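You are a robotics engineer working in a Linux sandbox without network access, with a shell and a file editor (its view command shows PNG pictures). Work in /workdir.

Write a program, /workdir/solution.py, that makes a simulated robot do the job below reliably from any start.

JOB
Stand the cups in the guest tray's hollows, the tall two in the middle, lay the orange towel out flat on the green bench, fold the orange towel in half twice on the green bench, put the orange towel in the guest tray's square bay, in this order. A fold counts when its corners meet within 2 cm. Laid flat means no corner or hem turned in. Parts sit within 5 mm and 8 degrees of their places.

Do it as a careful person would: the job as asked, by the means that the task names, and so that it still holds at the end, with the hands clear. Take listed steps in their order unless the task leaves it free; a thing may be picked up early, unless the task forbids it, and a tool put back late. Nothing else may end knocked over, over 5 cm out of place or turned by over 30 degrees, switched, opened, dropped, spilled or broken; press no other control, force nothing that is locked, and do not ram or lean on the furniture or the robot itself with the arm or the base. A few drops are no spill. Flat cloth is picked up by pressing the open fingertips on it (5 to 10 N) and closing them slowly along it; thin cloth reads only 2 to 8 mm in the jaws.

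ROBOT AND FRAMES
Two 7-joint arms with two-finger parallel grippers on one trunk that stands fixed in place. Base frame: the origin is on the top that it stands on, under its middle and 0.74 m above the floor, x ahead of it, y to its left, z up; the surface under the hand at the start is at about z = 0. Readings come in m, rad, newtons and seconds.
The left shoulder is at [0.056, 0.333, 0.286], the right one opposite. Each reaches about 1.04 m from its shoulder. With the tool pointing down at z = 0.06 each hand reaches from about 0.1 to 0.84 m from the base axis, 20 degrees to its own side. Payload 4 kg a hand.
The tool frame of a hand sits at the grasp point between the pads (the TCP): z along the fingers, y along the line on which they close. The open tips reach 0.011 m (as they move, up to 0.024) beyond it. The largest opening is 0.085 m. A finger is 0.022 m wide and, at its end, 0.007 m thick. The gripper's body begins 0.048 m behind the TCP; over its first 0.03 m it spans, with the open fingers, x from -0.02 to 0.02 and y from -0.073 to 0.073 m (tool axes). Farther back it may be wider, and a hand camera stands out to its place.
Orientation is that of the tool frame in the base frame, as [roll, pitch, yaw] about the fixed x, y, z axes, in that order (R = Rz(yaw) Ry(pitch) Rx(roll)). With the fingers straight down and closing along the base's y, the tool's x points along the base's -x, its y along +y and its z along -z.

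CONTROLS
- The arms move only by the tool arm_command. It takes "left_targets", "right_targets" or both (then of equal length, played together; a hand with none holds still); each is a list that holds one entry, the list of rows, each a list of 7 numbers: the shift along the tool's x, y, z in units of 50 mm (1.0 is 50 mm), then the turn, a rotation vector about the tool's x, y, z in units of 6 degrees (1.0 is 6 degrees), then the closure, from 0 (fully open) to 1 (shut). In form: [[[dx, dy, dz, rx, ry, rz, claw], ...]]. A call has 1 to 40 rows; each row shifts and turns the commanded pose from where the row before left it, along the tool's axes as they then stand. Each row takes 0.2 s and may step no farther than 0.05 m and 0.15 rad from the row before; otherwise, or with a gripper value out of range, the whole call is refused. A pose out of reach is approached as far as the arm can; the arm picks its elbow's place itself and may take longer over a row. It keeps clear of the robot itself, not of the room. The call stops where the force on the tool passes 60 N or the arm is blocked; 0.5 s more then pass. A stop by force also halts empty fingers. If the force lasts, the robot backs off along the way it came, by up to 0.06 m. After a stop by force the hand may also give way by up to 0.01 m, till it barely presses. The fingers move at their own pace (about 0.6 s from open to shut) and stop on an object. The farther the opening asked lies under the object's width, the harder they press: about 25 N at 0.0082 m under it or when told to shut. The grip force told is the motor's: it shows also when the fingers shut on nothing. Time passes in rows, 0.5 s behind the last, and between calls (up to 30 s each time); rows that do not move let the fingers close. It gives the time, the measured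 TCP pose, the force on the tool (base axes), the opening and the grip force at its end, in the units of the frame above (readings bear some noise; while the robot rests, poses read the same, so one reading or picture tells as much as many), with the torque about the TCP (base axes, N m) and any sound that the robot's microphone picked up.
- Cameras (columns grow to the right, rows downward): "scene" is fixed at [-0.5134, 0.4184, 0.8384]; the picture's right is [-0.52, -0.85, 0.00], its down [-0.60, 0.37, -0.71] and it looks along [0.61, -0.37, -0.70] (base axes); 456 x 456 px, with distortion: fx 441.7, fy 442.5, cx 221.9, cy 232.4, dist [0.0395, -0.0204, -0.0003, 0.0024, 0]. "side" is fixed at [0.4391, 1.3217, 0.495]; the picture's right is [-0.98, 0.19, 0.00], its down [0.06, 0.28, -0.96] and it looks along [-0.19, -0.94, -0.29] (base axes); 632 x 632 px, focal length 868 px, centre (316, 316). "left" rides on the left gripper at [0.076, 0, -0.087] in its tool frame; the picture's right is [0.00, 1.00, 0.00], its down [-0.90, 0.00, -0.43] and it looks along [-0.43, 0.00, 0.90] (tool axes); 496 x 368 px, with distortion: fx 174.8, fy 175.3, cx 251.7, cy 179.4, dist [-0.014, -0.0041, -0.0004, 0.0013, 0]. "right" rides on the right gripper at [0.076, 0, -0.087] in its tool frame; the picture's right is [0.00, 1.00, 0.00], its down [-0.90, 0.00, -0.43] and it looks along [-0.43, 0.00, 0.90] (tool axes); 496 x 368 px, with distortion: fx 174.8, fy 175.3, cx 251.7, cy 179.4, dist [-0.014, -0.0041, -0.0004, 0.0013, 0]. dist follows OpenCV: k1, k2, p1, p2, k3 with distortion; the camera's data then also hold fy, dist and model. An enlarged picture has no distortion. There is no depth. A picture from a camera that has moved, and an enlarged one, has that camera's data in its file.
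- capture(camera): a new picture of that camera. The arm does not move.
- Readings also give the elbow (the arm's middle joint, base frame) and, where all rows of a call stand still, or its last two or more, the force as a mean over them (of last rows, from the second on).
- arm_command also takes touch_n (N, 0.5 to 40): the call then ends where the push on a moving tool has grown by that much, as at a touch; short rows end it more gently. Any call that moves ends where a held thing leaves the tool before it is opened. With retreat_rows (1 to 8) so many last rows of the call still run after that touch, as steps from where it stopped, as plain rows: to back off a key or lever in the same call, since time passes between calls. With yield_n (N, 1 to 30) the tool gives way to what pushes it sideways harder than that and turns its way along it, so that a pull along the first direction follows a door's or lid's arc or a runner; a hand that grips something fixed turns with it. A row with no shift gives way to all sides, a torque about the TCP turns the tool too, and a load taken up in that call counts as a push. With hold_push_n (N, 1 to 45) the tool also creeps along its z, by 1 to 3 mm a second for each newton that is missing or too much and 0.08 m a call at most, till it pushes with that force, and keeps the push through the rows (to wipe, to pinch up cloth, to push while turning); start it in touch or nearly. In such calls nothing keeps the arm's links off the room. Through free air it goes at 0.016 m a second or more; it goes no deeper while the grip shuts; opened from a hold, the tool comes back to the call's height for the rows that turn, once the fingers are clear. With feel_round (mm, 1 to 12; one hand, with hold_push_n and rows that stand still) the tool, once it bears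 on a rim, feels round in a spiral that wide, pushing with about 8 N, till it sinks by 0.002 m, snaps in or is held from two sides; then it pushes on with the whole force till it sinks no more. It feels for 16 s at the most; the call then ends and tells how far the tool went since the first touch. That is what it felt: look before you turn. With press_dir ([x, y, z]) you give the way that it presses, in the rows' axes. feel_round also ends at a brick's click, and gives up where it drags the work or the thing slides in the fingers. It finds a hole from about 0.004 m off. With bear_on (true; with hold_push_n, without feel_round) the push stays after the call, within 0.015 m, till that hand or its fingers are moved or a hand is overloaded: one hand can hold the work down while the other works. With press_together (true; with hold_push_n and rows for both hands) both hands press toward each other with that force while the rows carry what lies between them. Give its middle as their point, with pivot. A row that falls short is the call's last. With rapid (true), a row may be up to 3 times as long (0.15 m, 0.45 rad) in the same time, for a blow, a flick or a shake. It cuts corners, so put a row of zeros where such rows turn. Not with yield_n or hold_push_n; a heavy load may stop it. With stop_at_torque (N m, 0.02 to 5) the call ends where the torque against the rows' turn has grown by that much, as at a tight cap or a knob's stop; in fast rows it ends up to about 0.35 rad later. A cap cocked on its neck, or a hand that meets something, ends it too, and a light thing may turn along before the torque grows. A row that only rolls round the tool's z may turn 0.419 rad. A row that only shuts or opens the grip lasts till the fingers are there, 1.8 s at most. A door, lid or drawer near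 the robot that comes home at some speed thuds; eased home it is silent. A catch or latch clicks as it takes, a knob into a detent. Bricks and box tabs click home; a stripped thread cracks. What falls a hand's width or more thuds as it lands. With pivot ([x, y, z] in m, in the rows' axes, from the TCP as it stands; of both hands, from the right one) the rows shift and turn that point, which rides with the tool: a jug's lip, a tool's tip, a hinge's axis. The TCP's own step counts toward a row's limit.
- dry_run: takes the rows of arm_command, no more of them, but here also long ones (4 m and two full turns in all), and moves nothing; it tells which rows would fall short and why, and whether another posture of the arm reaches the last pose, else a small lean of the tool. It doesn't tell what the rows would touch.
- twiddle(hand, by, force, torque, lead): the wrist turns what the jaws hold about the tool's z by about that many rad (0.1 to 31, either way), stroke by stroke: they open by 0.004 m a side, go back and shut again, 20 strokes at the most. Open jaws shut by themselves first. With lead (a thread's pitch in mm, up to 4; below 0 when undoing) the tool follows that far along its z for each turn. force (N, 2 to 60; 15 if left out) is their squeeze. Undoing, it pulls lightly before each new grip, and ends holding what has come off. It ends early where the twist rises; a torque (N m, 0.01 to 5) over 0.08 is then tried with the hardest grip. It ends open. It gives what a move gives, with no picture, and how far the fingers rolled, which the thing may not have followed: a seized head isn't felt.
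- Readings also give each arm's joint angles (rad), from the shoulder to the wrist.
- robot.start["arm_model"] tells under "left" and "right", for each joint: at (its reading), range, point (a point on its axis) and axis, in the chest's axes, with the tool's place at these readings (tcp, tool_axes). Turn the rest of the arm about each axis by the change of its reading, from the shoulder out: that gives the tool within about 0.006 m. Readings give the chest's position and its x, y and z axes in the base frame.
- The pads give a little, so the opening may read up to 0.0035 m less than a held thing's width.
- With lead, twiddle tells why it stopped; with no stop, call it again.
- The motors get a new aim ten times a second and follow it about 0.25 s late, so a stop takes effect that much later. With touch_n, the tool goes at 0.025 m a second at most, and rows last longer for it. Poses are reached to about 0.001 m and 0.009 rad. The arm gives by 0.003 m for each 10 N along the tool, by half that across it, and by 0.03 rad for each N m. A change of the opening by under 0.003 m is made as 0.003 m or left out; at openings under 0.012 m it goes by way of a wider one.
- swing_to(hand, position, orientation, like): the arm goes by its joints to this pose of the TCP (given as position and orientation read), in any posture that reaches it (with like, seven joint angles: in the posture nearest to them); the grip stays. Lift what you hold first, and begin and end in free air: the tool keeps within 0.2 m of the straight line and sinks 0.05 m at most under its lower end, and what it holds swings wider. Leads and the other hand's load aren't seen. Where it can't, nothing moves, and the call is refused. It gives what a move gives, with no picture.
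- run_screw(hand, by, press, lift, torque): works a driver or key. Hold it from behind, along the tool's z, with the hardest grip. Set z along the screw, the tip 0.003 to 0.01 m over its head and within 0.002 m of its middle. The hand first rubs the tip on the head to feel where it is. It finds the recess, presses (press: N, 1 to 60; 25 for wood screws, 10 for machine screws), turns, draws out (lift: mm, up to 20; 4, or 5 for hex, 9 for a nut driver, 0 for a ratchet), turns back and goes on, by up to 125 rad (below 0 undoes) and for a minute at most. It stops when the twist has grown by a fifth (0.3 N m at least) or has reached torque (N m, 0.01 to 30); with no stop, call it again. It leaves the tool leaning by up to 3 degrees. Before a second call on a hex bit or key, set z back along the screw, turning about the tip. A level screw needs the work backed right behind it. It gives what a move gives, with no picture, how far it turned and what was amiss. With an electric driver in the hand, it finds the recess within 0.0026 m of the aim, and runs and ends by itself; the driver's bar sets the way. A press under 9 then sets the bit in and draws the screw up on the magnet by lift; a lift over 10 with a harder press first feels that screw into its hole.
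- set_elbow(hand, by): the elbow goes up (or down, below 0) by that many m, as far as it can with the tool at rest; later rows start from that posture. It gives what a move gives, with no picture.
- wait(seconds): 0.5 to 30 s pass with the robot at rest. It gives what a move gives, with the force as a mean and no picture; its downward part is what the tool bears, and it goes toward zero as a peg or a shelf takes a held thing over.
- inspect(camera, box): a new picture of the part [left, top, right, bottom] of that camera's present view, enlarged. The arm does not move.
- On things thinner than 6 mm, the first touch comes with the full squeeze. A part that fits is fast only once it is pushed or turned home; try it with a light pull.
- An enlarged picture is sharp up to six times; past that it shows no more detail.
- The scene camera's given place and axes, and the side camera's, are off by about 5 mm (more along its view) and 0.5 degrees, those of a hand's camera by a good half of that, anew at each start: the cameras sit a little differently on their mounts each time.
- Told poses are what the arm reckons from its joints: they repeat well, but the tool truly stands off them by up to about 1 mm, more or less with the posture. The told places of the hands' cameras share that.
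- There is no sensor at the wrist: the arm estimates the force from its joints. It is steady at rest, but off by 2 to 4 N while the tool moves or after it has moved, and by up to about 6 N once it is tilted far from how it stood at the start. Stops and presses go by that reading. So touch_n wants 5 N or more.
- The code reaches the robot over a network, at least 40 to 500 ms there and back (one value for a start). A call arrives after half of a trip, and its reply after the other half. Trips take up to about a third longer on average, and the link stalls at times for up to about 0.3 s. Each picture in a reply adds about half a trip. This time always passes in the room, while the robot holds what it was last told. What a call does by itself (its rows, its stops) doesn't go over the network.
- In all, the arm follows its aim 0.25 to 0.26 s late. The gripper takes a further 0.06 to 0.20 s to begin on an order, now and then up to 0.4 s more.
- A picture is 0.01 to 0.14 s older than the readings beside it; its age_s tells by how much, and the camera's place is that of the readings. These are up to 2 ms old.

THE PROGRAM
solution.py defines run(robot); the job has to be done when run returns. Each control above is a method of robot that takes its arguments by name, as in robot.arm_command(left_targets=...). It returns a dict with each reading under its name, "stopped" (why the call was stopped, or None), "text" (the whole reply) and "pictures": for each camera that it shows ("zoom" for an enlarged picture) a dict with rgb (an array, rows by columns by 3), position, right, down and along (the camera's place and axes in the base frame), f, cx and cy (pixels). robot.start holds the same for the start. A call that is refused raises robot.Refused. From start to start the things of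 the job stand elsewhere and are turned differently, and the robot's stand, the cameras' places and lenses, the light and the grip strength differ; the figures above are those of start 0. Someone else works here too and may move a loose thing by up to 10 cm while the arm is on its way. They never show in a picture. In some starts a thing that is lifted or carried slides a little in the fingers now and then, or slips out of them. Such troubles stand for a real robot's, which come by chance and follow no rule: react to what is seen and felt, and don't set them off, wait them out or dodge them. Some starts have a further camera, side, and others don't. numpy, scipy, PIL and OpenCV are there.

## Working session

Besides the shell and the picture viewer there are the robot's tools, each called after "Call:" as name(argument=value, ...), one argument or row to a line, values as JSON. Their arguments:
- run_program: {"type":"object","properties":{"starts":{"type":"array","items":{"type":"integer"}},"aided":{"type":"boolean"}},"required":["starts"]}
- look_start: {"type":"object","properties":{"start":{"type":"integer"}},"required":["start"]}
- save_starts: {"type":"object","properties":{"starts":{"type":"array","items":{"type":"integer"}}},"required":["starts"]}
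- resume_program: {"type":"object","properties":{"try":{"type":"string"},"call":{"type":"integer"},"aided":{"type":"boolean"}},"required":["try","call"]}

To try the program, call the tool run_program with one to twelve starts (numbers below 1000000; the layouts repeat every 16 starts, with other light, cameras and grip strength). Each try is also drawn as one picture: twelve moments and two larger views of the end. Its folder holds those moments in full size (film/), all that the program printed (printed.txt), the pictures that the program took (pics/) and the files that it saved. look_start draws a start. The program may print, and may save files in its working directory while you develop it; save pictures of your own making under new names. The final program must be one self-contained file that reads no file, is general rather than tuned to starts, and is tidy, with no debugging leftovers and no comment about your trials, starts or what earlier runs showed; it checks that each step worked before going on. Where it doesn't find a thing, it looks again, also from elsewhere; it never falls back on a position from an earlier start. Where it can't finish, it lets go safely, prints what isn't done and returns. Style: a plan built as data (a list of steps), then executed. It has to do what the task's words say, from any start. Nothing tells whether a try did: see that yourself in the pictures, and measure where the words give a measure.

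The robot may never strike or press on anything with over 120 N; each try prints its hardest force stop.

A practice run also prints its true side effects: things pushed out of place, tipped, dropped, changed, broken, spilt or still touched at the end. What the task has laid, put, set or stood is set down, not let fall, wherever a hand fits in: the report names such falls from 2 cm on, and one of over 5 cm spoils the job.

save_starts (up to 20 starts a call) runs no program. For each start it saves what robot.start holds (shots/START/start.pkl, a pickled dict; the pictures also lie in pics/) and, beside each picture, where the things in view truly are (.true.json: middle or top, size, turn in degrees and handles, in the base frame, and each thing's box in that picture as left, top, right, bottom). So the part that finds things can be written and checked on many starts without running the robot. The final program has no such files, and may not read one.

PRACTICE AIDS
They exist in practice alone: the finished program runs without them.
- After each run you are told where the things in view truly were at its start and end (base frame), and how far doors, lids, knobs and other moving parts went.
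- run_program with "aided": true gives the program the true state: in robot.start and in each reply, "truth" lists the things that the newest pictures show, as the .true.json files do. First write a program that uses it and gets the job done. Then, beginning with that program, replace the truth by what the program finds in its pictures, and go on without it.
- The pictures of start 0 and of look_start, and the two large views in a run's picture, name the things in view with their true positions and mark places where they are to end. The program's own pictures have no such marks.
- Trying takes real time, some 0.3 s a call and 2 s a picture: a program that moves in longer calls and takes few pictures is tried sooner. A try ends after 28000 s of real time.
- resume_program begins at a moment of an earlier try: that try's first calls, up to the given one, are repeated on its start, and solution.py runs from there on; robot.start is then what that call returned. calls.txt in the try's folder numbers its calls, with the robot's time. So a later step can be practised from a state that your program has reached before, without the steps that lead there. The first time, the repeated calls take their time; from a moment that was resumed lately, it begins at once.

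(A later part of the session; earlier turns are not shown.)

View /workdir/tmp/m.png

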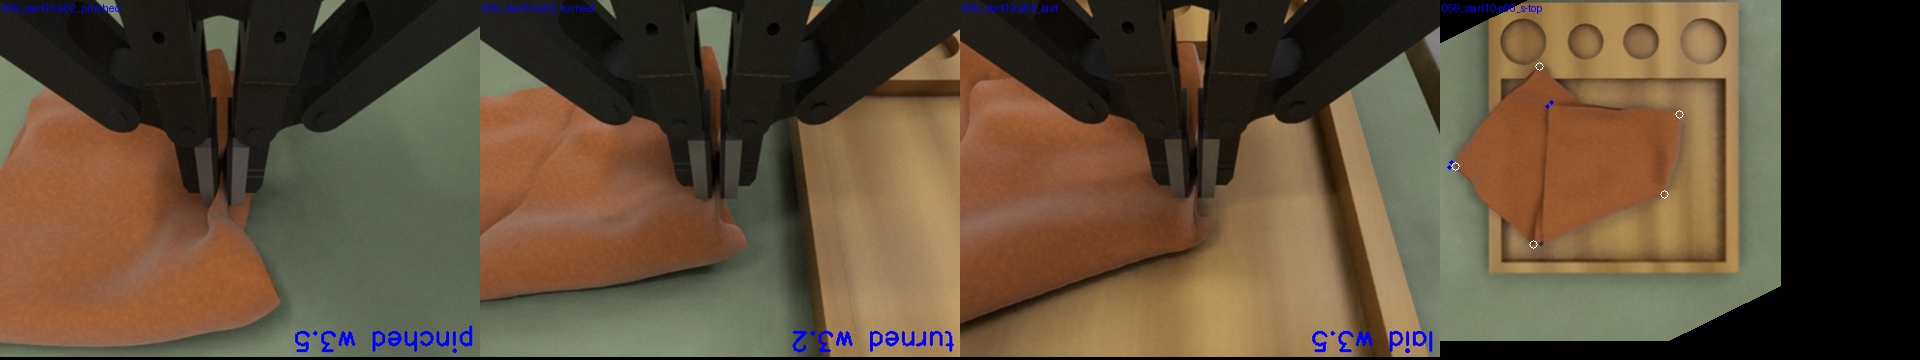

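```bash
cd /workdir && ls && ls src dev && wc -l src/*.py && cat dev/mk3.sh && cat src/10_core.py
```

```text
__pycache__
dev
pics
runs
shots
solution.py
src
start0
tmp
dev:
c1.py
callno.py
core_v1.py
cz.py
cz2.py
devhead.py
devtail.py
e1.py
e10.py
e10head.py
e10lib.py
e11.py
e12.py
e13.py
e14.py
e14lib.py
e15.py
e15lib.py
e16.py
e17.py
e17lib.py
e18.py
e19.py
e2.py
e20.py
e3.py
e4.py
e5.py
e6.py
e6lib.py
e7.py
e8.py
e9.py
f1.py
f1err.py
fake.py
fk.py
fk2.py
fk3.py
fk4.py
fk5.py
fk6.py
fk7.py
fold_midline.py
gapchk.py
kmont.py
lib0.py
mk.sh
mk2.sh
mk3.sh
mont.py
o9.py
off1.py
off2.py
off3.py
off4.py
off5.py
off6.py
off7.py
off8.py
pack.py
passes.py
pm.py
pm2.py
raw.py
rs.py
seq.py
sh.sh
slip.py
src_v23
src_v29
src_v30
src_v40
src_v41
src_v42
sum10.py
sum9.py
tail.py
tips.py
trk.py
v.sh
x1.py
x10.py
x2.py
x3.py
x4.py
x5.py
x6.py
x7.py
x8.py
x9.py
xlib.py

src:
10_core.py
20_tray.py
22_cups.py
24_cupmove.py
26_cupdo.py
30_outline.py
40_cloth.py
45_spread.py
50_fold.py
60_plan.py
  485 src/10_core.py
  169 src/20_tray.py
   82 src/22_cups.py
  107 src/24_cupmove.py
  119 src/26_cupdo.py
  151 src/30_outline.py
   58 src/40_cloth.py
  192 src/45_spread.py
  183 src/50_fold.py
   96 src/60_plan.py
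 1642 total
#!/bin/bash
cd /workdir; dev/mk.sh src/[2-6]*.py "$@" dev/devtail.py; python3 -m pyflakes solution.py 2>/dev/null
"""Sets out a guest tray: cups into its hollows, the towel laid flat, folded twice and put in its bay."""
from dataclasses import dataclass, replace
from functools import cached_property, lru_cache
from itertools import permutations, product
from typing import Callable

import cv2
import numpy as np
from scipy import ndimage
from scipy.optimize import least_squares
from scipy.spatial.transform import Rotation

HANDS = ("left", "right")
SIDE = {"left": 1.0, "right": -1.0}
OTHER = {"left": "right", "right": "left"}

# The robot (m, rad).
MAX_OPENING = 0.085
UPPER_ARM, FOREARM, WRIST_TO_TCP = 0.42, 0.314, 0.31
WRIST_RANGE = (0.272, 0.715)         # distance from shoulder to wrist at which an arm moves freely
TURN_RANGE = (0.15, 6.1)             # heading from the arm's own bearing, toward its own side
LEAST_BEND = 0.15                    # of the wrist; straighter, it may flip over
ELBOW_SWING = 0.45                   # twist of the forearm from which on the elbow counts as swung out
ABOVE = 0.11                         # height of the fingertips that clears all that stands on the bench
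LEAST_GAP = 0.008                    # between the two arms
FAR_LIMIT = 0.64                     # beyond this x the hands keep as little of themselves as they can
LEANS = np.radians([0, 3, -3, 6, -6, 9, -9, 12, -12, 15, -15, 18, -18])
FINGERS_DOWN = np.diag([-1.0, 1.0, -1.0])
FINGER = np.array([(0.006, 0.003, back, 0.005) for back in (0.005, 0.015, 0.025, 0.035)]  # from the tip: x, out, back, radius
                  + [(0.005, 0.013, 0.044, 0.01), (0.005, 0.025, 0.052, 0.01), (0.013, 0.01, 0.057, 0.008)])
CAMERA_PLACE = np.array([0.076, 0.0, -0.087])
CAMERA_AXES = np.array([[0.0, 1.0, 0.0], [-0.9026, 0.0, -0.4305], [-0.4305, 0.0, 0.9026]]).T


class Trouble(Exception):
    """A move or a step that did not work out."""


def unit(v):
    return np.asarray(v, float) / np.linalg.norm(v)


def dist(a, b):
    return float(np.linalg.norm(np.asarray(a) - np.asarray(b)))


def bearing(v):
    return float(np.arctan2(v[1], v[0]))


def toward(angle):
    return np.array([np.cos(angle), np.sin(angle)])


def leftward(v):
    return np.array([-v[1], v[0]])


def wrap(angle, period=2 * np.pi):
    return (angle + period / 2) % period - period / 2


def at_height(xy, z):
    xy = np.asarray(xy, float)
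    return np.concatenate([xy, np.full(xy.shape[:-1] + (1,), z)], axis=-1)


def tip_reach(opening):
    """How far the fingertips stand beyond the TCP at this opening."""
    return 0.0238 - 0.0128 * (opening / MAX_OPENING) ** 3


def elbow_offset(wrist):
    """Where the raised elbow is, for a wrist at this offset from the shoulder."""
    reach = np.linalg.norm(wrist)
    along = (UPPER_ARM ** 2 - FOREARM ** 2 + reach ** 2) / (2 * reach)
    return along * wrist / reach + np.sqrt(max(UPPER_ARM ** 2 - along ** 2, 0)) * unit([0, 0, 1] - wrist * wrist[2] / reach ** 2)


# ---------------------------------------------------------------- moving

@dataclass(frozen=True, eq=False)
class Pose:
    """A hand with its fingers down, by the place of its fingertips. The camera looks at them toward `heading` and
    the jaws close across it; `lean` carries the wrist toward the heading and `roll` to the right of it."""
    xy: np.ndarray
    z: float
    heading: float = 0.0
    opening: float = MAX_OPENING
    lean: float = 0.0
    roll: float = 0.0

    @cached_property
    def axes(self):
        heading, lean, roll = (cv2.Rodrigues(turn)[0] for turn in np.diag(np.float64([self.roll, self.lean, self.heading]))[::-1])
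        return heading @ lean @ roll @ FINGERS_DOWN

    @cached_property
    def position(self):
        """Where the TCP is."""
        return at_height(self.xy, self.z) - tip_reach(self.opening) * self.axes[:, 2]

    def but(self, **changes):
        return replace(self, **changes)

    def shifted(self, by=(0.0, 0.0), up=0.0):
        return replace(self, xy=self.xy + np.asarray(by), z=self.z + up)

    def drawn_back(self, z):
        """This pose, drawn back along the fingers till their tips are at height z."""
        return self.shifted(self.axes[:2, 2] * (z - self.z) / self.axes[2, 2], z - self.z)

    def turned(self, halves):
        """The same grip, with the hand turned by so many half turns."""
        sign = -1 if halves % 2 else 1
        return replace(self, heading=self.heading + halves * np.pi, lean=sign * self.lean, roll=sign * self.roll)

    @cached_property
    def balls(self):
        """Balls (x, y, z, radius) that fill the hand behind its fingers, the camera and the wrist."""
        knuckle = 0.026 + 0.28 * self.opening
        balls = np.array([[0, knuckle, -0.065, 0.025], [0, -knuckle, -0.065, 0.025], [*CAMERA_PLACE, 0.03],
                          [0.05, 0.02, -0.145, 0.03], [0.05, -0.02, -0.145, 0.03], [-0.038, 0, -0.115, 0.022],
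                          [0, 0, -0.11, 0.045],
                          [0, 0, -0.17, 0.048], [0, 0, -0.24, 0.052], [0, 0, -WRIST_TO_TCP, 0.06]])
        balls[:, :3] = self.position + balls[:, :3] @ self.axes.T
        return balls

    @cached_property
    def finger_balls(self):
        """Balls that fill the fingers."""
        balls = np.vstack([(FINGER + [0, self.opening / 2, 0, 0]) * [i, j, -1, 1] for i, j in product((1, -1), repeat=2)])
        balls[:, :3] = at_height(self.xy, self.z) + balls[:, :3] @ self.axes.T
        return balls

    def blend(self, other, f):
        return Pose(**{name: (1 - f) * getattr(self, name) + f * getattr(other, name) for name in self.__dataclass_fields__})


class Rig:
    """The robot's arms, and the left hand's camera."""

    def __init__(self, robot):
        self.robot = robot
        self.state = dict(robot.start)
        chest = np.array(self.state["chest position"])
        self.shoulder = {h: np.array([0.06, 0.33 * SIDE[h], 0.0]) + chest for h in HANDS}
        self.lens = robot.start["pictures"].get("left")
        self.mount = np.zeros(6)
        self.aim, self.pose = {}, {}
        for h in HANDS:
            self._take_reading(h, min(self.width(h), MAX_OPENING))

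    def measured(self, hand):
        return (np.array(self.state[hand + "_position"], float),
                Rotation.from_euler("xyz", self.state[hand + "_orientation"]).as_matrix())

    def width(self, hand):
        return self.state[hand + "_width"]

    def force(self, hand):
        return np.array(self.state[hand + "_force"], float)

    def read_pose(self, hand):
        return self._pose_at(hand, self.pose[hand].opening)

    def _pose_at(self, hand, opening):
        position, axes = self.measured(hand)
        heading, lean, roll = Rotation.from_matrix(axes @ FINGERS_DOWN).as_euler("ZYX")
        tips = position + tip_reach(opening) * axes[:, 2]
        wound = bearing(position - self.shoulder[hand]) + SIDE[hand] * (np.pi - self.state[hand + "_joint angles"][6])
        return Pose(tips[:2], tips[2], wound + wrap(heading - wound), opening, lean, roll)

    def _take_reading(self, hand, opening):
        self.aim[hand], self.pose[hand] = self.measured(hand), self._pose_at(hand, opening)

    def wrist_offset(self, hand, pose):
        return pose.position - WRIST_TO_TCP * pose.axes[:, 2] - self.shoulder[hand]

    def wrist_turn(self, hand, pose):
        return SIDE[hand] * (pose.heading - bearing(self.wrist_offset(hand, pose)))

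    def wrist_bend(self, hand, pose):
        """How far the fingers point inward from the line of the forearm."""
        out = self.wrist_offset(hand, pose)
        forearm, level = out - elbow_offset(out), unit([out[0], out[1], 0])
        return np.arctan2(forearm @ level, -forearm[2]) - np.arctan2(pose.axes[:, 2] @ level, -pose.axes[2, 2])

    def reaches(self, hand, pose):
        return (WRIST_RANGE[0] - 1e-6 <= np.linalg.norm(self.wrist_offset(hand, pose)) <= WRIST_RANGE[1] + 1e-6
                and TURN_RANGE[0] <= self.wrist_turn(hand, pose) <= TURN_RANGE[1] and self.wrist_bend(hand, pose) > LEAST_BEND)

    def leaned(self, hand, pose):
        """This pose with the least lean at which the arm reaches it, or None."""
        tries = (pose.but(lean=pose.lean + lean) for lean in LEANS)
        return next((p for p in tries if self.reaches(hand, p)), None)

    def eased(self, hand, poses):
        return [self.leaned(hand, p) or p for p in poses]

    @lru_cache(maxsize=2000)
    def arm_balls(self, hand, pose):
        """Balls that fill the hand and the forearm."""
        out = self.wrist_offset(hand, pose)
        forearm = self.shoulder[hand] + np.linspace(out, elbow_offset(out), 7)[1:]
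        return np.vstack([pose.balls, at_height(forearm, 0.052)])

    def gap(self, left, right):
        """The room between the two arms in these poses."""
        a, b = self.arm_balls("left", left), self.arm_balls("right", right)
        return (np.linalg.norm(a[:, None, :3] - b[:, :3], axis=-1) - a[:, 3:] - b[:, 3]).min()

    def keep_apart(self, ways):
        """Whether the arms stay clear of each other as they come to their ways and go along them together."""
        left, right = (ways[h][0].but(z=ABOVE) for h in HANDS)
        coming = self.way_over("right", self.parked("right", right.heading), right)
        return all(self.gap(*pair) > LEAST_GAP for pair in (*zip(ways["left"], ways["right"]), *product([left], coming)))

    def fits(self, hand, way):
        """Each way to turn these poses by half turns and lean them so that the arm reaches them all, with its cost."""
        for halves in range(-3, 4):
            poses = [p.turned(halves) for p in way]
            if all(-0.5 < self.wrist_turn(hand, p) < 7 for p in poses):
                poses = [self.leaned(hand, p) for p in poses]
                if all(poses):
                    far_side = max((p.balls[:, 0] + p.balls[:, 3]).max() for p in poses) - FAR_LIMIT
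                    yield (max(abs(p.lean) for p in poses) + 20 * max(far_side, 0)
                           + 0.02 * abs(poses[0].heading - self.pose[hand].heading)), poses

    def fit(self, hand, way):
        """The easiest of these, or None."""
        return min(self.fits(hand, way), key=lambda fit: fit[0], default=(None, None))[1]

    def easiest_pair(self, choices, join=lambda ways: ways):
        """Of each hand's (cost, poses), the cheapest two that keep the arms apart, or None.
        `join` adapts the two ways to each other."""
        pairs = []
        for (cost, left), (other_cost, right) in product(choices["left"], choices["right"]):
            gap = self.gap(left[0], right[0])
            if gap > LEAST_GAP:
                pairs.append((cost + other_cost + max(0.025 - gap, 0), {"left": left, "right": right}))
        joined = (join(ways) for _, ways in sorted(pairs, key=lambda pair: pair[0])[:200])
        return next((ways for ways in joined if self.keep_apart(ways)), None)

    def fit_all(self, ways):
        """These ways of one or both hands, fitted to the arms."""
        if len(ways) == 2:
            fitted = self.easiest_pair({h: list(self.fits(h, way)) for h, way in ways.items()})
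        else:
            fitted = {h: self.fit(h, way) for h, way in ways.items()}
        if not (fitted and all(fitted.values())):
            raise Trouble("the hands do not get there")
        return fitted

    def _poses(self, ways, step):
        poses = {h: [self.pose[h]] for h in ways}
        for goals in zip(*ways.values()):
            legs = [(poses[h][-1], goal) for h, goal in zip(ways, goals)]
            count = max(max(dist(a.position, b.position) / step,
                            dist((a.heading, a.lean, a.roll), (b.heading, b.lean, b.roll)) / 0.125) for a, b in legs)
            count = max(1, int(np.ceil(count - 1e-6)))
            for h, (a, b) in zip(ways, legs):
                poses[h] += [a.blend(b, (i + 1) / count) for i in range(count)]
        return {h: p[1:] for h, p in poses.items()}

    def _rows(self, hand, poses):
        position, axes = self.aim[hand]
        rows = []
        for pose in poses:
            shift = axes.T @ (pose.position - position) / 0.05
            turn = Rotation.from_matrix(axes.T @ pose.axes).as_rotvec() / np.radians(6)
            claw = np.clip(1 - pose.opening / MAX_OPENING, 0, 1)
            rows.append([float(v) for v in (*shift, *turn, claw)])
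            position, axes = pose.position, pose.axes
        return [rows]

    def call(self, control, **arguments):
        try:
            reply = getattr(self.robot, control)(**arguments)
        except self.robot.Refused as refusal:
            raise Trouble(f"{control} was refused ({refusal})")
        self.state.update(reply)
        note_reply(self, control, reply)  # DEV
        return reply

    def move(self, ways, step=0.04, pressing=False, **options):
        """Take each hand through its list of poses, together. Returns True where a touch or a lost
        load ended the move early; raises Trouble where an arm was blocked or fell short."""
        poses = self._poses(ways, step)
        for first in range(0, len(next(iter(poses.values()))), 40):
            part = {h: p[first:first + 40] for h, p in poses.items()}
            reply = self.call("arm_command", **{h + "_targets": self._rows(h, p) for h, p in part.items()}, **options)
            astray = max(dist(self.measured(h)[0], p[-1].position) for h, p in part.items()) > 0.012
            for h, p in part.items():
                if reply["stopped"] or astray:
                    self._take_reading(h, p[-1].opening)
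                else:
                    self._arrive(h, p[-1], 0.0 if pressing else 0.5)
            if reply["stopped"] and "blocked" not in reply["stopped"]:
                return True
            if reply["stopped"] or astray:
                raise Trouble("an arm did not get to its pose")
        return False

    def _arrive(self, hand, goal, share):
        """Keep track of the pose that the robot aims at, which the next rows start from."""
        position, axes = self.measured(hand)
        lag = Rotation.from_matrix(goal.axes.T @ axes).as_rotvec()
        self.aim[hand] = (goal.position + share * (position - goal.position),
                          goal.axes @ Rotation.from_rotvec(share * lag).as_matrix())
        self.pose[hand] = goal

    def go(self, hand, *poses, **options):
        return self.move({hand: list(poses)}, **options)

    def within_reach(self, hand, pose):
        """This pose, shifted toward the shoulder or away from it as far as the arm needs."""
        out = self.wrist_offset(hand, pose)
        limits = np.sqrt(np.maximum(np.square(WRIST_RANGE) - out[2] ** 2, 0))
        return pose.shifted(unit(out[:2]) * np.clip(np.hypot(*out[:2]), *limits) - out[:2])

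    def upright(self, hand, pose):
        """This pose without its lean, under the same place of the wrist."""
        return pose.but(xy=(self.shoulder[hand] + self.wrist_offset(hand, pose))[:2], lean=0.0, roll=0.0)

    def round_shoulder(self, hand, start, end, f, wider=0.0):
        """The pose at share f of the way from start to end, with the wrist on a curve round the shoulder."""
        a, b = (self.wrist_offset(hand, p)[:2] for p in (start, end))
        out = (1 - f) * np.hypot(*a) + f * np.hypot(*b) + wider * np.sin(np.pi * f)
        pose = start.blend(end, f)
        wrist = out * toward((1 - f) * bearing(a) + f * bearing(b))
        return self.within_reach(hand, pose.shifted(wrist - self.wrist_offset(hand, pose)[:2]))

    def way_over(self, hand, start, goal):
        """The way from one pose to another, upright and over everything on the bench."""
        ends = [p.but(z=max(p.z, ABOVE)) for p in (start, goal)]
        way = [self.round_shoulder(hand, *ends, f) for f in np.linspace(0, 1, 6)]
        if abs(goal.heading - start.heading) > 1:
            way[1:-1] = [self.within_reach(hand, self.upright(hand, p)) for p in way[1:-1]]
        return way + [goal]

    def travel(self, goals):
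        self.move({h: self.way_over(h, self.pose[h], goal) for h, goal in goals.items()}, step=0.042)
        for h in goals:
            self.raise_elbow(h)

    def raise_elbow(self, hand):
        """Bring the elbow back over the arm if it has swung out."""
        if abs(self.state[hand + "_joint angles"][4]) > ELBOW_SWING:
            self.call("set_elbow", hand=hand, by=0.3)
            self._take_reading(hand, self.pose[hand].opening)

    def parked(self, hand, heading):
        return Pose(np.array([0.38, 0.48 * SIDE[hand]]), 0.22, SIDE[hand] * np.clip(SIDE[hand] * heading, 0.7, 6.3))

    def park(self, hand):
        goal = self.parked(hand, self.pose[hand].heading)
        if dist(self.pose[hand].position, goal.position) > 0.01:
            self.travel({hand: goal})

    def approach(self, goals):
        """Travel so that the hands do their turning while they are well apart."""
        self.park("right")
        if "right" not in goals:
            return self.travel(goals)
        left = goals.get("left", self.parked("left", self.pose["left"].heading))
        self.travel({"left": left, "right": self.parked("right", goals["right"].heading)})
        self.travel({"right": goals["right"]})

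    def unwind(self, hand):
        """Bring the arm to the posture that all moves reckon with: shoulder forward, elbow up."""
        angles = self.state[hand + "_joint angles"]
        if angles[1] < -0.3 or angles[5] < 0 or max(abs(angles[2]), abs(angles[4])) > 2.2:
            angle = np.clip(bearing(self.wrist_offset(hand, self.pose[hand])), -0.6, 0.6)
            ready = Pose(self.shoulder[hand][:2] + 0.38 * toward(angle), 0.3, angle + SIDE[hand] * 1.0)
            self.call("swing_to", hand=hand, position=ready.position.tolist(), like=[-angle, 0.4, 0, 1.5, 0, 1.3, np.pi - 1.0],
                      orientation=Rotation.from_matrix(ready.axes).as_euler("xyz").tolist())
            self._take_reading(hand, self.pose[hand].opening)

    def look_from(self, xy, z, turn=None):
        """Hold the left hand open over this place, or as near as it gets. `turn` is its heading from the arm's bearing."""
        if turn is None:
            turn = np.clip(self.wrist_turn("left", self.pose["left"]), 0.3, 5.9)
        self.park("right")
        self.unwind("left")
        self.travel({"left": self.within_reach("left", Pose(np.asarray(xy), z, bearing(xy - self.shoulder["left"][:2]) + turn))})

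    def picture(self):
        return Picture(self.call("capture", camera="left")["pictures"]["left"], self.mount)

    def close_up(self, points):
        """An enlarged picture that holds these points."""
        self.lens = self.lens or self.picture().data
        position, axes = self.measured("left")
        seen = (points - position - axes @ CAMERA_PLACE) @ axes @ CAMERA_AXES
        pixels = [self.lens["cx"], self.lens["cy"]] + self.lens["f"] * seen[:, :2] / np.maximum(seen[:, 2:], 0.02)
        size = np.array(self.lens["rgb"].shape[1::-1])
        low = np.clip(pixels.min(0), 0, size - 40)
        high = np.clip(pixels.max(0), low + 40, size)
        return Picture(self.call("inspect", camera="left", box=[int(v) for v in (*low, *high)])["pictures"]["zoom"], self.mount)


# ---------------------------------------------------------------- pictures

class Picture:
    """A picture with its camera. `mount` corrects the camera's told place (m) and axes (rad)."""

    def __init__(self, data, mount=None):
        self.data = data
        self.rgb = np.asarray(data["rgb"], np.float32)
        self.axes = np.stack([data["right"], data["down"], data["along"]], axis=1).astype(float)
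        self.position = np.array(data["position"], float)
        if mount is not None:
            self.position = self.position + self.axes @ mount[:3]
            self.axes = self.axes @ Rotation.from_rotvec(mount[3:]).as_matrix()
        self.focal = np.array([data["f"], data.get("fy", data["f"])])
        self.centre = np.array([data["cx"], data["cy"]])

    def project(self, points):
        seen = (points - self.position) @ self.axes
        depth = np.maximum(seen[..., 2], 1e-3)
        x, y = np.clip(seen[..., 0] / depth, -2, 2), np.clip(seen[..., 1] / depth, -2, 2)
        if self.data.get("dist") is not None:
            k1, k2, p1, p2, k3 = self.data["dist"]
            r2 = x * x + y * y
            k = 1 + r2 * (k1 + r2 * (k2 + r2 * k3))
            x, y = (x * k + 2 * p1 * x * y + p2 * (r2 + 2 * x * x), y * k + p1 * (r2 + 2 * y * y) + 2 * p2 * x * y)
        return self.centre + self.focal * np.stack([x, y], axis=-1)

    def on_plane(self, pixels, z):
        """Where pixels of an enlarged picture lie at height z."""
        rays = at_height((pixels - self.centre) / self.focal, 1.0) @ self.axes.T
        return (self.position + rays * ((z - self.position[2]) / rays[..., 2])[..., None])[..., :2]

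    def sample(self, points):
        """The colours at a grid of points, and which of these are in the picture."""
        pixels = self.project(points).astype(np.float32)
        inside = np.all((pixels >= 1) & (pixels <= np.array(self.rgb.shape[1::-1]) - 2), axis=-1)
        colours = cv2.remap(self.rgb, pixels[..., 0], pixels[..., 1], cv2.INTER_LINEAR, borderMode=cv2.BORDER_REPLICATE)
        return colours, inside


def redness(rgb):
    return np.log((rgb[..., 0] + 3) / (rgb[..., 1] + 3))


def yellowness(rgb):
    return np.log((rgb[..., 1] + 3) / (rgb[..., 2] + 3))


class TopView:
    """A picture laid out on the plane at height z: rows run along x, columns along y."""

    def __init__(self, picture, centre, half, z, cell=0.001):
        self.picture, self.cell = picture, cell
        self.origin = np.asarray(centre, float) - half
        counts = np.round(2 * np.broadcast_to(half, 2) / cell).astype(int) + 1
        self.grid = self.origin + cell * np.stack(np.indices(counts), axis=-1)
        self.rgb, self.seen = picture.sample(at_height(self.grid, z))
        smooth = cv2.GaussianBlur(self.rgb, (0, 0), 0.8)
        red, yellow = redness(smooth), yellowness(smooth)
        green = self.seen & (red < 0.08) & (red > -0.25) & (yellow - red > 0.13)
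        self.bench = np.median(smooth[green], axis=0) if green.sum() > 200 else np.array([130.0, 140.0, 118.0])
        self.red = red - redness(self.bench)
        self.yellow = yellow - yellowness(self.bench)

    def place(self, cells):
        return self.origin + self.cell * np.asarray(cells, float)

    def value(self, field, xy):
        cells = (np.asarray(xy) - self.origin) / self.cell
        return ndimage.map_coordinates(np.asarray(field, np.float32), np.moveaxis(cells, -1, 0), order=1)


def square(centre, half, z):
    return at_height(centre + half * np.array([[1, 1], [1, -1], [-1, -1], [-1, 1]]), z)


def disc(radius):
    return cv2.getStructuringElement(cv2.MORPH_ELLIPSE, (2 * radius + 1, 2 * radius + 1))


def opened(mask, radius):
    return cv2.morphologyEx(mask.astype(np.uint8), cv2.MORPH_OPEN, disc(radius)) > 0
```

```bash
cd /workdir && cat src/50_fold.py src/60_plan.py
```

```text
# ---------------------------------------------------------------- folding the towel

AHEAD, LEFT = np.eye(2)
CLEAR = 0.014                        # how far outside a hem the finger that sweeps it up comes down
ARC = 0.057                          # how high a hem rises over the ends of its way
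FOLDING = ((0.2, 0.132), (0.17, 0.116), (0.12, 0.102), (0.06, 0.054), (0.02, 0.02), (0.0, 0.012))  # run to go, height


def from_side(quad, way):
    """The quad's corners, starting with those of the side that faces this way."""
    return np.roll(quad, -np.argmax((quad + np.roll(quad, -1, 0)) @ way), 0)


@dataclass
class Sweep:
    """A grip on the border of a stack of layers. One finger pins the stack, `bite` inside its border; the other comes
    down outside it, lower by `step`, and sweeps the border up against the first."""
    border: np.ndarray
    inward: np.ndarray
    bite: float
    step: float

    @property
    def pin(self):
        return self.border + self.bite * self.inward

    @property
    def start(self):
        return self.pose(bearing(self.inward) + np.pi / 2, self.bite + CLEAR, 0.0)

    def pose(self, heading, opening, z):
        """The hand with its pinning finger at height z."""
        roll = self.step / (max(opening, 0.016) + 0.007)
        return Pose(self.pin - self.inward * opening / 2, z - roll * opening / 2, heading, opening,
                    roll=roll * (leftward(toward(heading)) @ self.inward))

    def take(self, rig, hand, start, thickness, depth, most):
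        """Do it from this start, and tell whether the jaws hold cloth."""
        low = press_on(rig, {hand: start}, thickness - self.step / 2, depth)[hand]
        note('TOUCH', low.z + depth + self.step / 2, start.roll, rig.read_pose(hand).roll, rig.force(hand))  # DEV
        z = low.z + abs(start.roll) * start.opening / 2
        closing = [self.pose(start.heading, opening, z).but(lean=start.lean)
                   for opening in np.linspace(start.opening, 0, round(start.opening / 0.004) + 1)]
        rig.go(hand, *closing, closing[-1], closing[-1], closing[-1].shifted(up=depth), closing[-1].shifted(up=depth + 0.004))
        note('HELD', [rig.width(hand)]); gaps(rig, 'pinched'); side_snap(rig, 'pinched', hand)  # DEV
        if not holds(rig, hand) or rig.width(hand) > most:
            smooth_out(rig, {hand: start.opening}, {hand: self.inward}, thickness / LAYER)
        return rig.pose[hand].opening == 0


def let_fall(rig, hands, way, wipe, opening=0.03):
    """Open the jaws, and wipe what they held over toward `way` with the finger that is behind it."""
    apart = {h: rig.pose[h].shifted(way * 0.003).but(opening=opening) for h in hands}
    rig.move({h: [rig.pose[h].blend(p, 0.5), p, p, p.shifted(way * wipe, 0.004), p.shifted(way * wipe).but(z=0.06),
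                  p.shifted(way * wipe).but(z=0.11)] for h, p in apart.items()}, step=0.015)


def fold_once(job):
    """Both hands lift the middle line till the halves hang side by side, and lay them down together."""
    rig, way = job.rig, AHEAD * (job.laid.onward if job.laid else -1)
    a, b, c, d = from_side(job.towel.quad, -LEFT)
    ends = {"right": (a + b) / 2, "left": (c + d) / 2}
    line = unit(ends["left"] - ends["right"])
    crease, ways = job.work + 0.065 * way, {}
    for h in HANDS:
        grip = Pose(ends[h] - SIDE[h] * 0.02 * line, 0.0, bearing(line), 0.036)
        last = Pose(crease + SIDE[h] * (dist(*ends.values()) / 2 - 0.02) * LEFT, 0.0, np.pi / 2, 0.0)
        laying = [last.shifted(-way * run).but(z=z) for run, z in FOLDING]
        ways[h] = [grip, grip.but(opening=0.0).blend(laying[0], 0.3).but(z=0.08)] + laying + [laying[-1].shifted(0.04 * way)]
    ways = rig.fit_all(ways)
    if len(pinch(rig, together(ways, 0), both_fingers(HANDS))) < 2:
        return smooth_out(rig, {h: 0.04 for h in HANDS}, both_fingers(HANDS))
    job.folds, job.laid, job.towel_left = 1, Laid(crease, way[0], False), (job.work, 0.18)
    rig.move({h: poses[1:3] for h, poses in ways.items()}, step=0.025)
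    rig.move({h: poses[3:-1] for h, poses in ways.items()}, step=0.02)
    let_fall(rig, ways, way, 0.035)


def tilted(pose, way, tilt):
    """This pose with the wrist tilted over toward `way`, which lies across its heading."""
    return pose.but(roll=-tilt * (leftward(toward(pose.heading)) @ way))


def laying_off(shut, way, run):
    """From this tilted pose: the upper finger opens, and the lower one draws out toward `way` from under the cloth."""
    opening, tilt = 0.04, abs(shut.roll)
    apart = shut.shifted(-way * opening / 2 * np.cos(tilt), opening / 2 * np.sin(tilt)).but(opening=opening)
    out = apart.shifted(way * run)
    return [shut.blend(apart, f) for f in (0.25, 0.5, 0.75, 1, 1)] + [out, out.shifted(up=0.03), out.shifted(up=0.08).but(roll=0.0)]


def fold_again(job):
    """The right hand turns the strip's end that is near the tray over onto its far end, like a page."""
    rig, hand, bite = job.rig, "right", 0.042
    tilt, shift = (0.0, 0.8)[KK % 2], (0.014, 0.028)[KK // 2 % 2]
    note('VAR', tilt, shift)  # DEV
    a, b, c, d = from_side(job.towel.quad, LEFT)
    outward, aside = leftward(unit(c - d)), job.laid.onward * shift
    sweep = Sweep((a + b) / 2 + aside * unit(b - a), leftward(unit(b - a)), bite, LAYER)
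    start = Pose(sweep.pin, 0.02, sweep.start.heading, 0.0)
    end = tilted(Pose((c + d) / 2 + aside * unit(c - d) - outward * (bite + (0.0 if tilt else 0.004)), 0.013 if tilt else 0.016,
                      start.heading + wrap(bearing(outward) - bearing(sweep.inward)), 0.0), outward, tilt)
    arc = [start.blend(end, (1 - np.cos(t)) / 2).shifted(up=ARC * np.sin(t)) for t in np.linspace(0, np.pi, 17)]
    apart = end.but(opening=0.03)
    off = laying_off(end, outward, bite + 0.008) if tilt else [end.blend(apart, 0.5), apart, apart, apart.but(z=0.06), apart.but(z=0.09)]
    stroke = [end.shifted(outward * run).but(z=z, roll=0.0) for run, z in (
        (-0.035, 0.08), (-0.035, 0.03), (-0.035, 0.012), (bite + 0.004, 0.009), (bite + 0.004, 0.08))]
    way = rig.fit_all({hand: [sweep.start] + arc + off + stroke})[hand]
    if not sweep.take(rig, hand, way[0], 1.3 * LAYER, 0.0045, 0.007):
        return
    job.folds, job.open_corner = 2, c if job.laid.onward > 0 else d
    job.towel_left = (a + b + 3 * c + 3 * d) / 8, 0.14
    rig.go(hand, *way[1:1 + len(arc)], step=0.02)
    gaps(rig, 'laid'); side_snap(rig, 'laid', hand)  # DEV
    rig.go(hand, *way[1 + len(arc):-len(stroke)], step=0.012)
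    gaps(rig, 'free')  # DEV
    rig.go(hand, *way[-len(stroke):], step=0.015)


def comb(job, floor):
    """Pin the packet with one finger and slide the other out to its open corner, just over the layers."""
    rig, outward = job.rig, unit(job.open_corner - job.towel.centre)
    sweep = Sweep(job.open_corner - MAX_OPENING * outward, -outward, 0.0, -0.003)
    way = rig.fit_all({"left": [sweep.pose(sweep.start.heading, opening, 0.0) for opening in np.linspace(0.016, MAX_OPENING, 11)]})["left"]
    low = press_on(rig, {"left": way[0]}, floor + 2.7 * LAYER + way[0].z, 0.002)["left"]
    way = [p.shifted(up=low.z - way[0].z) for p in way]
    rig.go("left", *way, *(way[-1].shifted(up=up) for up in (0.0, 0.002, 0.01, 0.04, 0.1)))


def carry_to_bay(job):
    """Take the packet by its fold and draw it over the tray's rim into the bay."""
    rig, bite = job.rig, 0.029
    shift = (0.025, 0.033, 0.04)[KK % 3]
    note('VAR', shift)  # DEV
    way = max(TRAY_SIDES @ job.tray.axes, key=lambda side: side @ LEFT)
    a, b, c, d = from_side(job.towel.quad, way)
    aside = job.laid.onward * shift
    sweep = Sweep((a + b) / 2 + aside * unit(b - a), leftward(unit(b - a)), bite, 2 * LAYER)
    lifted = Pose(sweep.pin + 0.02 * way, 0.015, sweep.start.heading, 0.0)
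    end = Pose(job.tray.bay + way * (dist(a + b, c + d) / 4 - bite + 0.009) + 0.8 * aside * leftward(way), 0.016,
               lifted.heading + wrap(bearing(-way) - bearing(sweep.inward)), 0.0)
    rim = (end.xy - job.tray.centre) @ way + TRAY_HALF[1]
    apart = end.shifted(way * 0.012).but(opening=0.04)
    off = [end.blend(apart, 0.5), apart, apart, apart, apart.shifted(up=0.02), apart.shifted(up=0.08)]
    poses = rig.fit_all({"left": [sweep.start, lifted] + [end.shifted(-way * run).but(z=z) for run, z in (
        (rim + 0.04, 0.04), (rim - 0.03, 0.04), (0.04, 0.028), (0, end.z))] + off})["left"]
    if not sweep.take(rig, "left", poses[0], 2.7 * LAYER, 0.004, 0.008):
        return
    job.towel_left, job.open_corner = (job.tray.bay, 0.14), job.open_corner - job.towel.centre + job.tray.bay
    rig.go("left", *poses[1:], step=0.015)


def corner_views(job, floor):
    """Enlarged pictures of the packet's open corner, from aslant and outside."""
    rig, corner = job.rig, job.open_corner
    inward, pictures = bearing(job.towel.centre - corner), []
    for turn, back in ((0.0, -0.04), (-0.5, 0.07), (0.0, 0.07), (0.5, 0.07)):
        pose = Pose(corner - back * toward(inward + turn), 0.07, inward + turn)
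        fits = [fit for fit in rig.fits("left", [pose]) if np.cos(fit[1][0].heading - inward) > 0]
        if fits:
            pose = min(fits, key=lambda fit: fit[0])[1][0]
            rig.go("left", pose) if pictures else rig.approach({"left": pose})
            pictures.append(rig.close_up(square(corner + 0.015 * toward(inward), 0.04, floor + 0.008)))
    return pictures


def has_size(towel, length, width, over):
    """Whether the outline is a rectangle of this size, none of whose sides is more than `over` too long."""
    excess = np.sort(np.linalg.norm(towel.quad - np.roll(towel.quad, 1, 0), axis=1)) - [width, width, length, length]
    return excess.min() > -0.016 and excess.max() < over


def folded_once(job):
    return job.folds == 1 and has_size(job.towel, TOWEL_SIDE, TOWEL_SIDE / 2, 0.03)


def folded_twice(job):
    return job.folds == 2 and has_size(job.towel, TOWEL_SIDE / 2, TOWEL_SIDE / 2, 0.03)


def lies_in_bay(job):
    return folded_twice(job) and job.tray.in_bay(job.towel.line, 0.0).all()

# ---------------------------------------------------------------- the plan

class Job:
    """The robot, and what it knows of the things."""

    def __init__(self, robot):
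        self.rig = Rig(robot)
        self.tray = None
        self.seated, self.loose = [], []
        self.towel = None            # its outline at the last look
        self.towel_left = None       # middle and half size of the square that it was left in
        self.folds = 0
        self.laid = None
        self.open_corner = None      # where the corners of the folded towel meet
        self.missed = []             # places where a pinch caught nothing
        self.regrips = 0             # grips on a hem that were given up since the last good one
        self.passes = self.idle = 0
        self.most_seen = 0.0

    @property
    def work(self):
        """The place on the bench, beside the tray, where the towel is laid out."""
        return np.array([min(0.43, self.tray.centre[0] + 0.04), min(0.0, self.tray.centre[1] - 0.31)])

    def allows(self, grip):
        return not self.tray.covers(grip.xy, 0.03) and all(dist(grip.xy, place) > 0.009 for place in self.missed)


@dataclass(frozen=True)
class Step:
    name: str
    look: Callable                   # takes in the things
    done: Callable                   # whether they are as the step is to leave them
    act: Callable                    # makes one attempt
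    tries: int
    ready: Callable = None           # whether an attempt can start from them; if not, the towel is laid flat anew


LAY_FLAT = Step("lay the towel flat", look_at_towel, lies_flat, flatten, 14)
PLAN = [
    Step("stand the cups in the tray", look_at_cups, lambda job: len(job.seated) == len(HOLLOWS), seat_a_cup, 12),
    LAY_FLAT,
    Step("fold the towel in half", look_at_towel, folded_once, fold_once, 3, lambda job: job.folds == 0 and lies_flat(job)),
    Step("fold it in half again", look_at_towel, folded_twice, fold_again, 4, folded_once),
    Step("put it in the tray's bay", look_at_towel, lies_in_bay, carry_to_bay, 4, folded_twice),
]
RESTARTS = 0


def recover(rig):
    """After a move that went wrong: open the hands, raise them and bring the arms to their usual posture."""
    for h in HANDS:
        try:
            apart = rig.pose[h].but(opening=min(rig.width(h) + 0.016, MAX_OPENING))
            if apart.z < HOVER - 0.005:
                rig.go(h, apart, apart, apart, apart.drawn_back(HOVER))
            rig.unwind(h)
        except Trouble as trouble:
            print(f"clearing the {h} hand: {trouble}")


def carry_out(job, step, seen):
    """Look and act till the step is done; tells whether it is. `seen` says that the last look still holds."""
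    for tries_left in range(step.tries, -1, -1):
        try:
            if not seen:
                step.look(job)
            seen = False
            if step.done(job):
                return True
            if not tries_left or step.ready and not step.ready(job):
                return False
            step.act(job)
        except Trouble as trouble:
            print(f"{step.name}: {trouble}")
            note('TROUBLE', step.name, trouble)  # DEV
            recover(job.rig)
    return False


def run(robot):
    job = Job(robot)
    recover(job.rig)
    index, restarts, last = 0, RESTARTS, None
    while index < len(PLAN):
        step = PLAN[index]
        if carry_out(job, step, seen=last is not None and last.look is step.look):
            note('DONE', step.name)  # DEV
            index, last = index + 1, step
        elif step.ready and restarts:
            index, restarts, last = PLAN.index(LAY_FLAT), restarts - 1, None
        else:
            break
    recover(job.rig)
    print("not done: " + "; ".join(step.name for step in PLAN[index:]) if index < len(PLAN) else "done")
```

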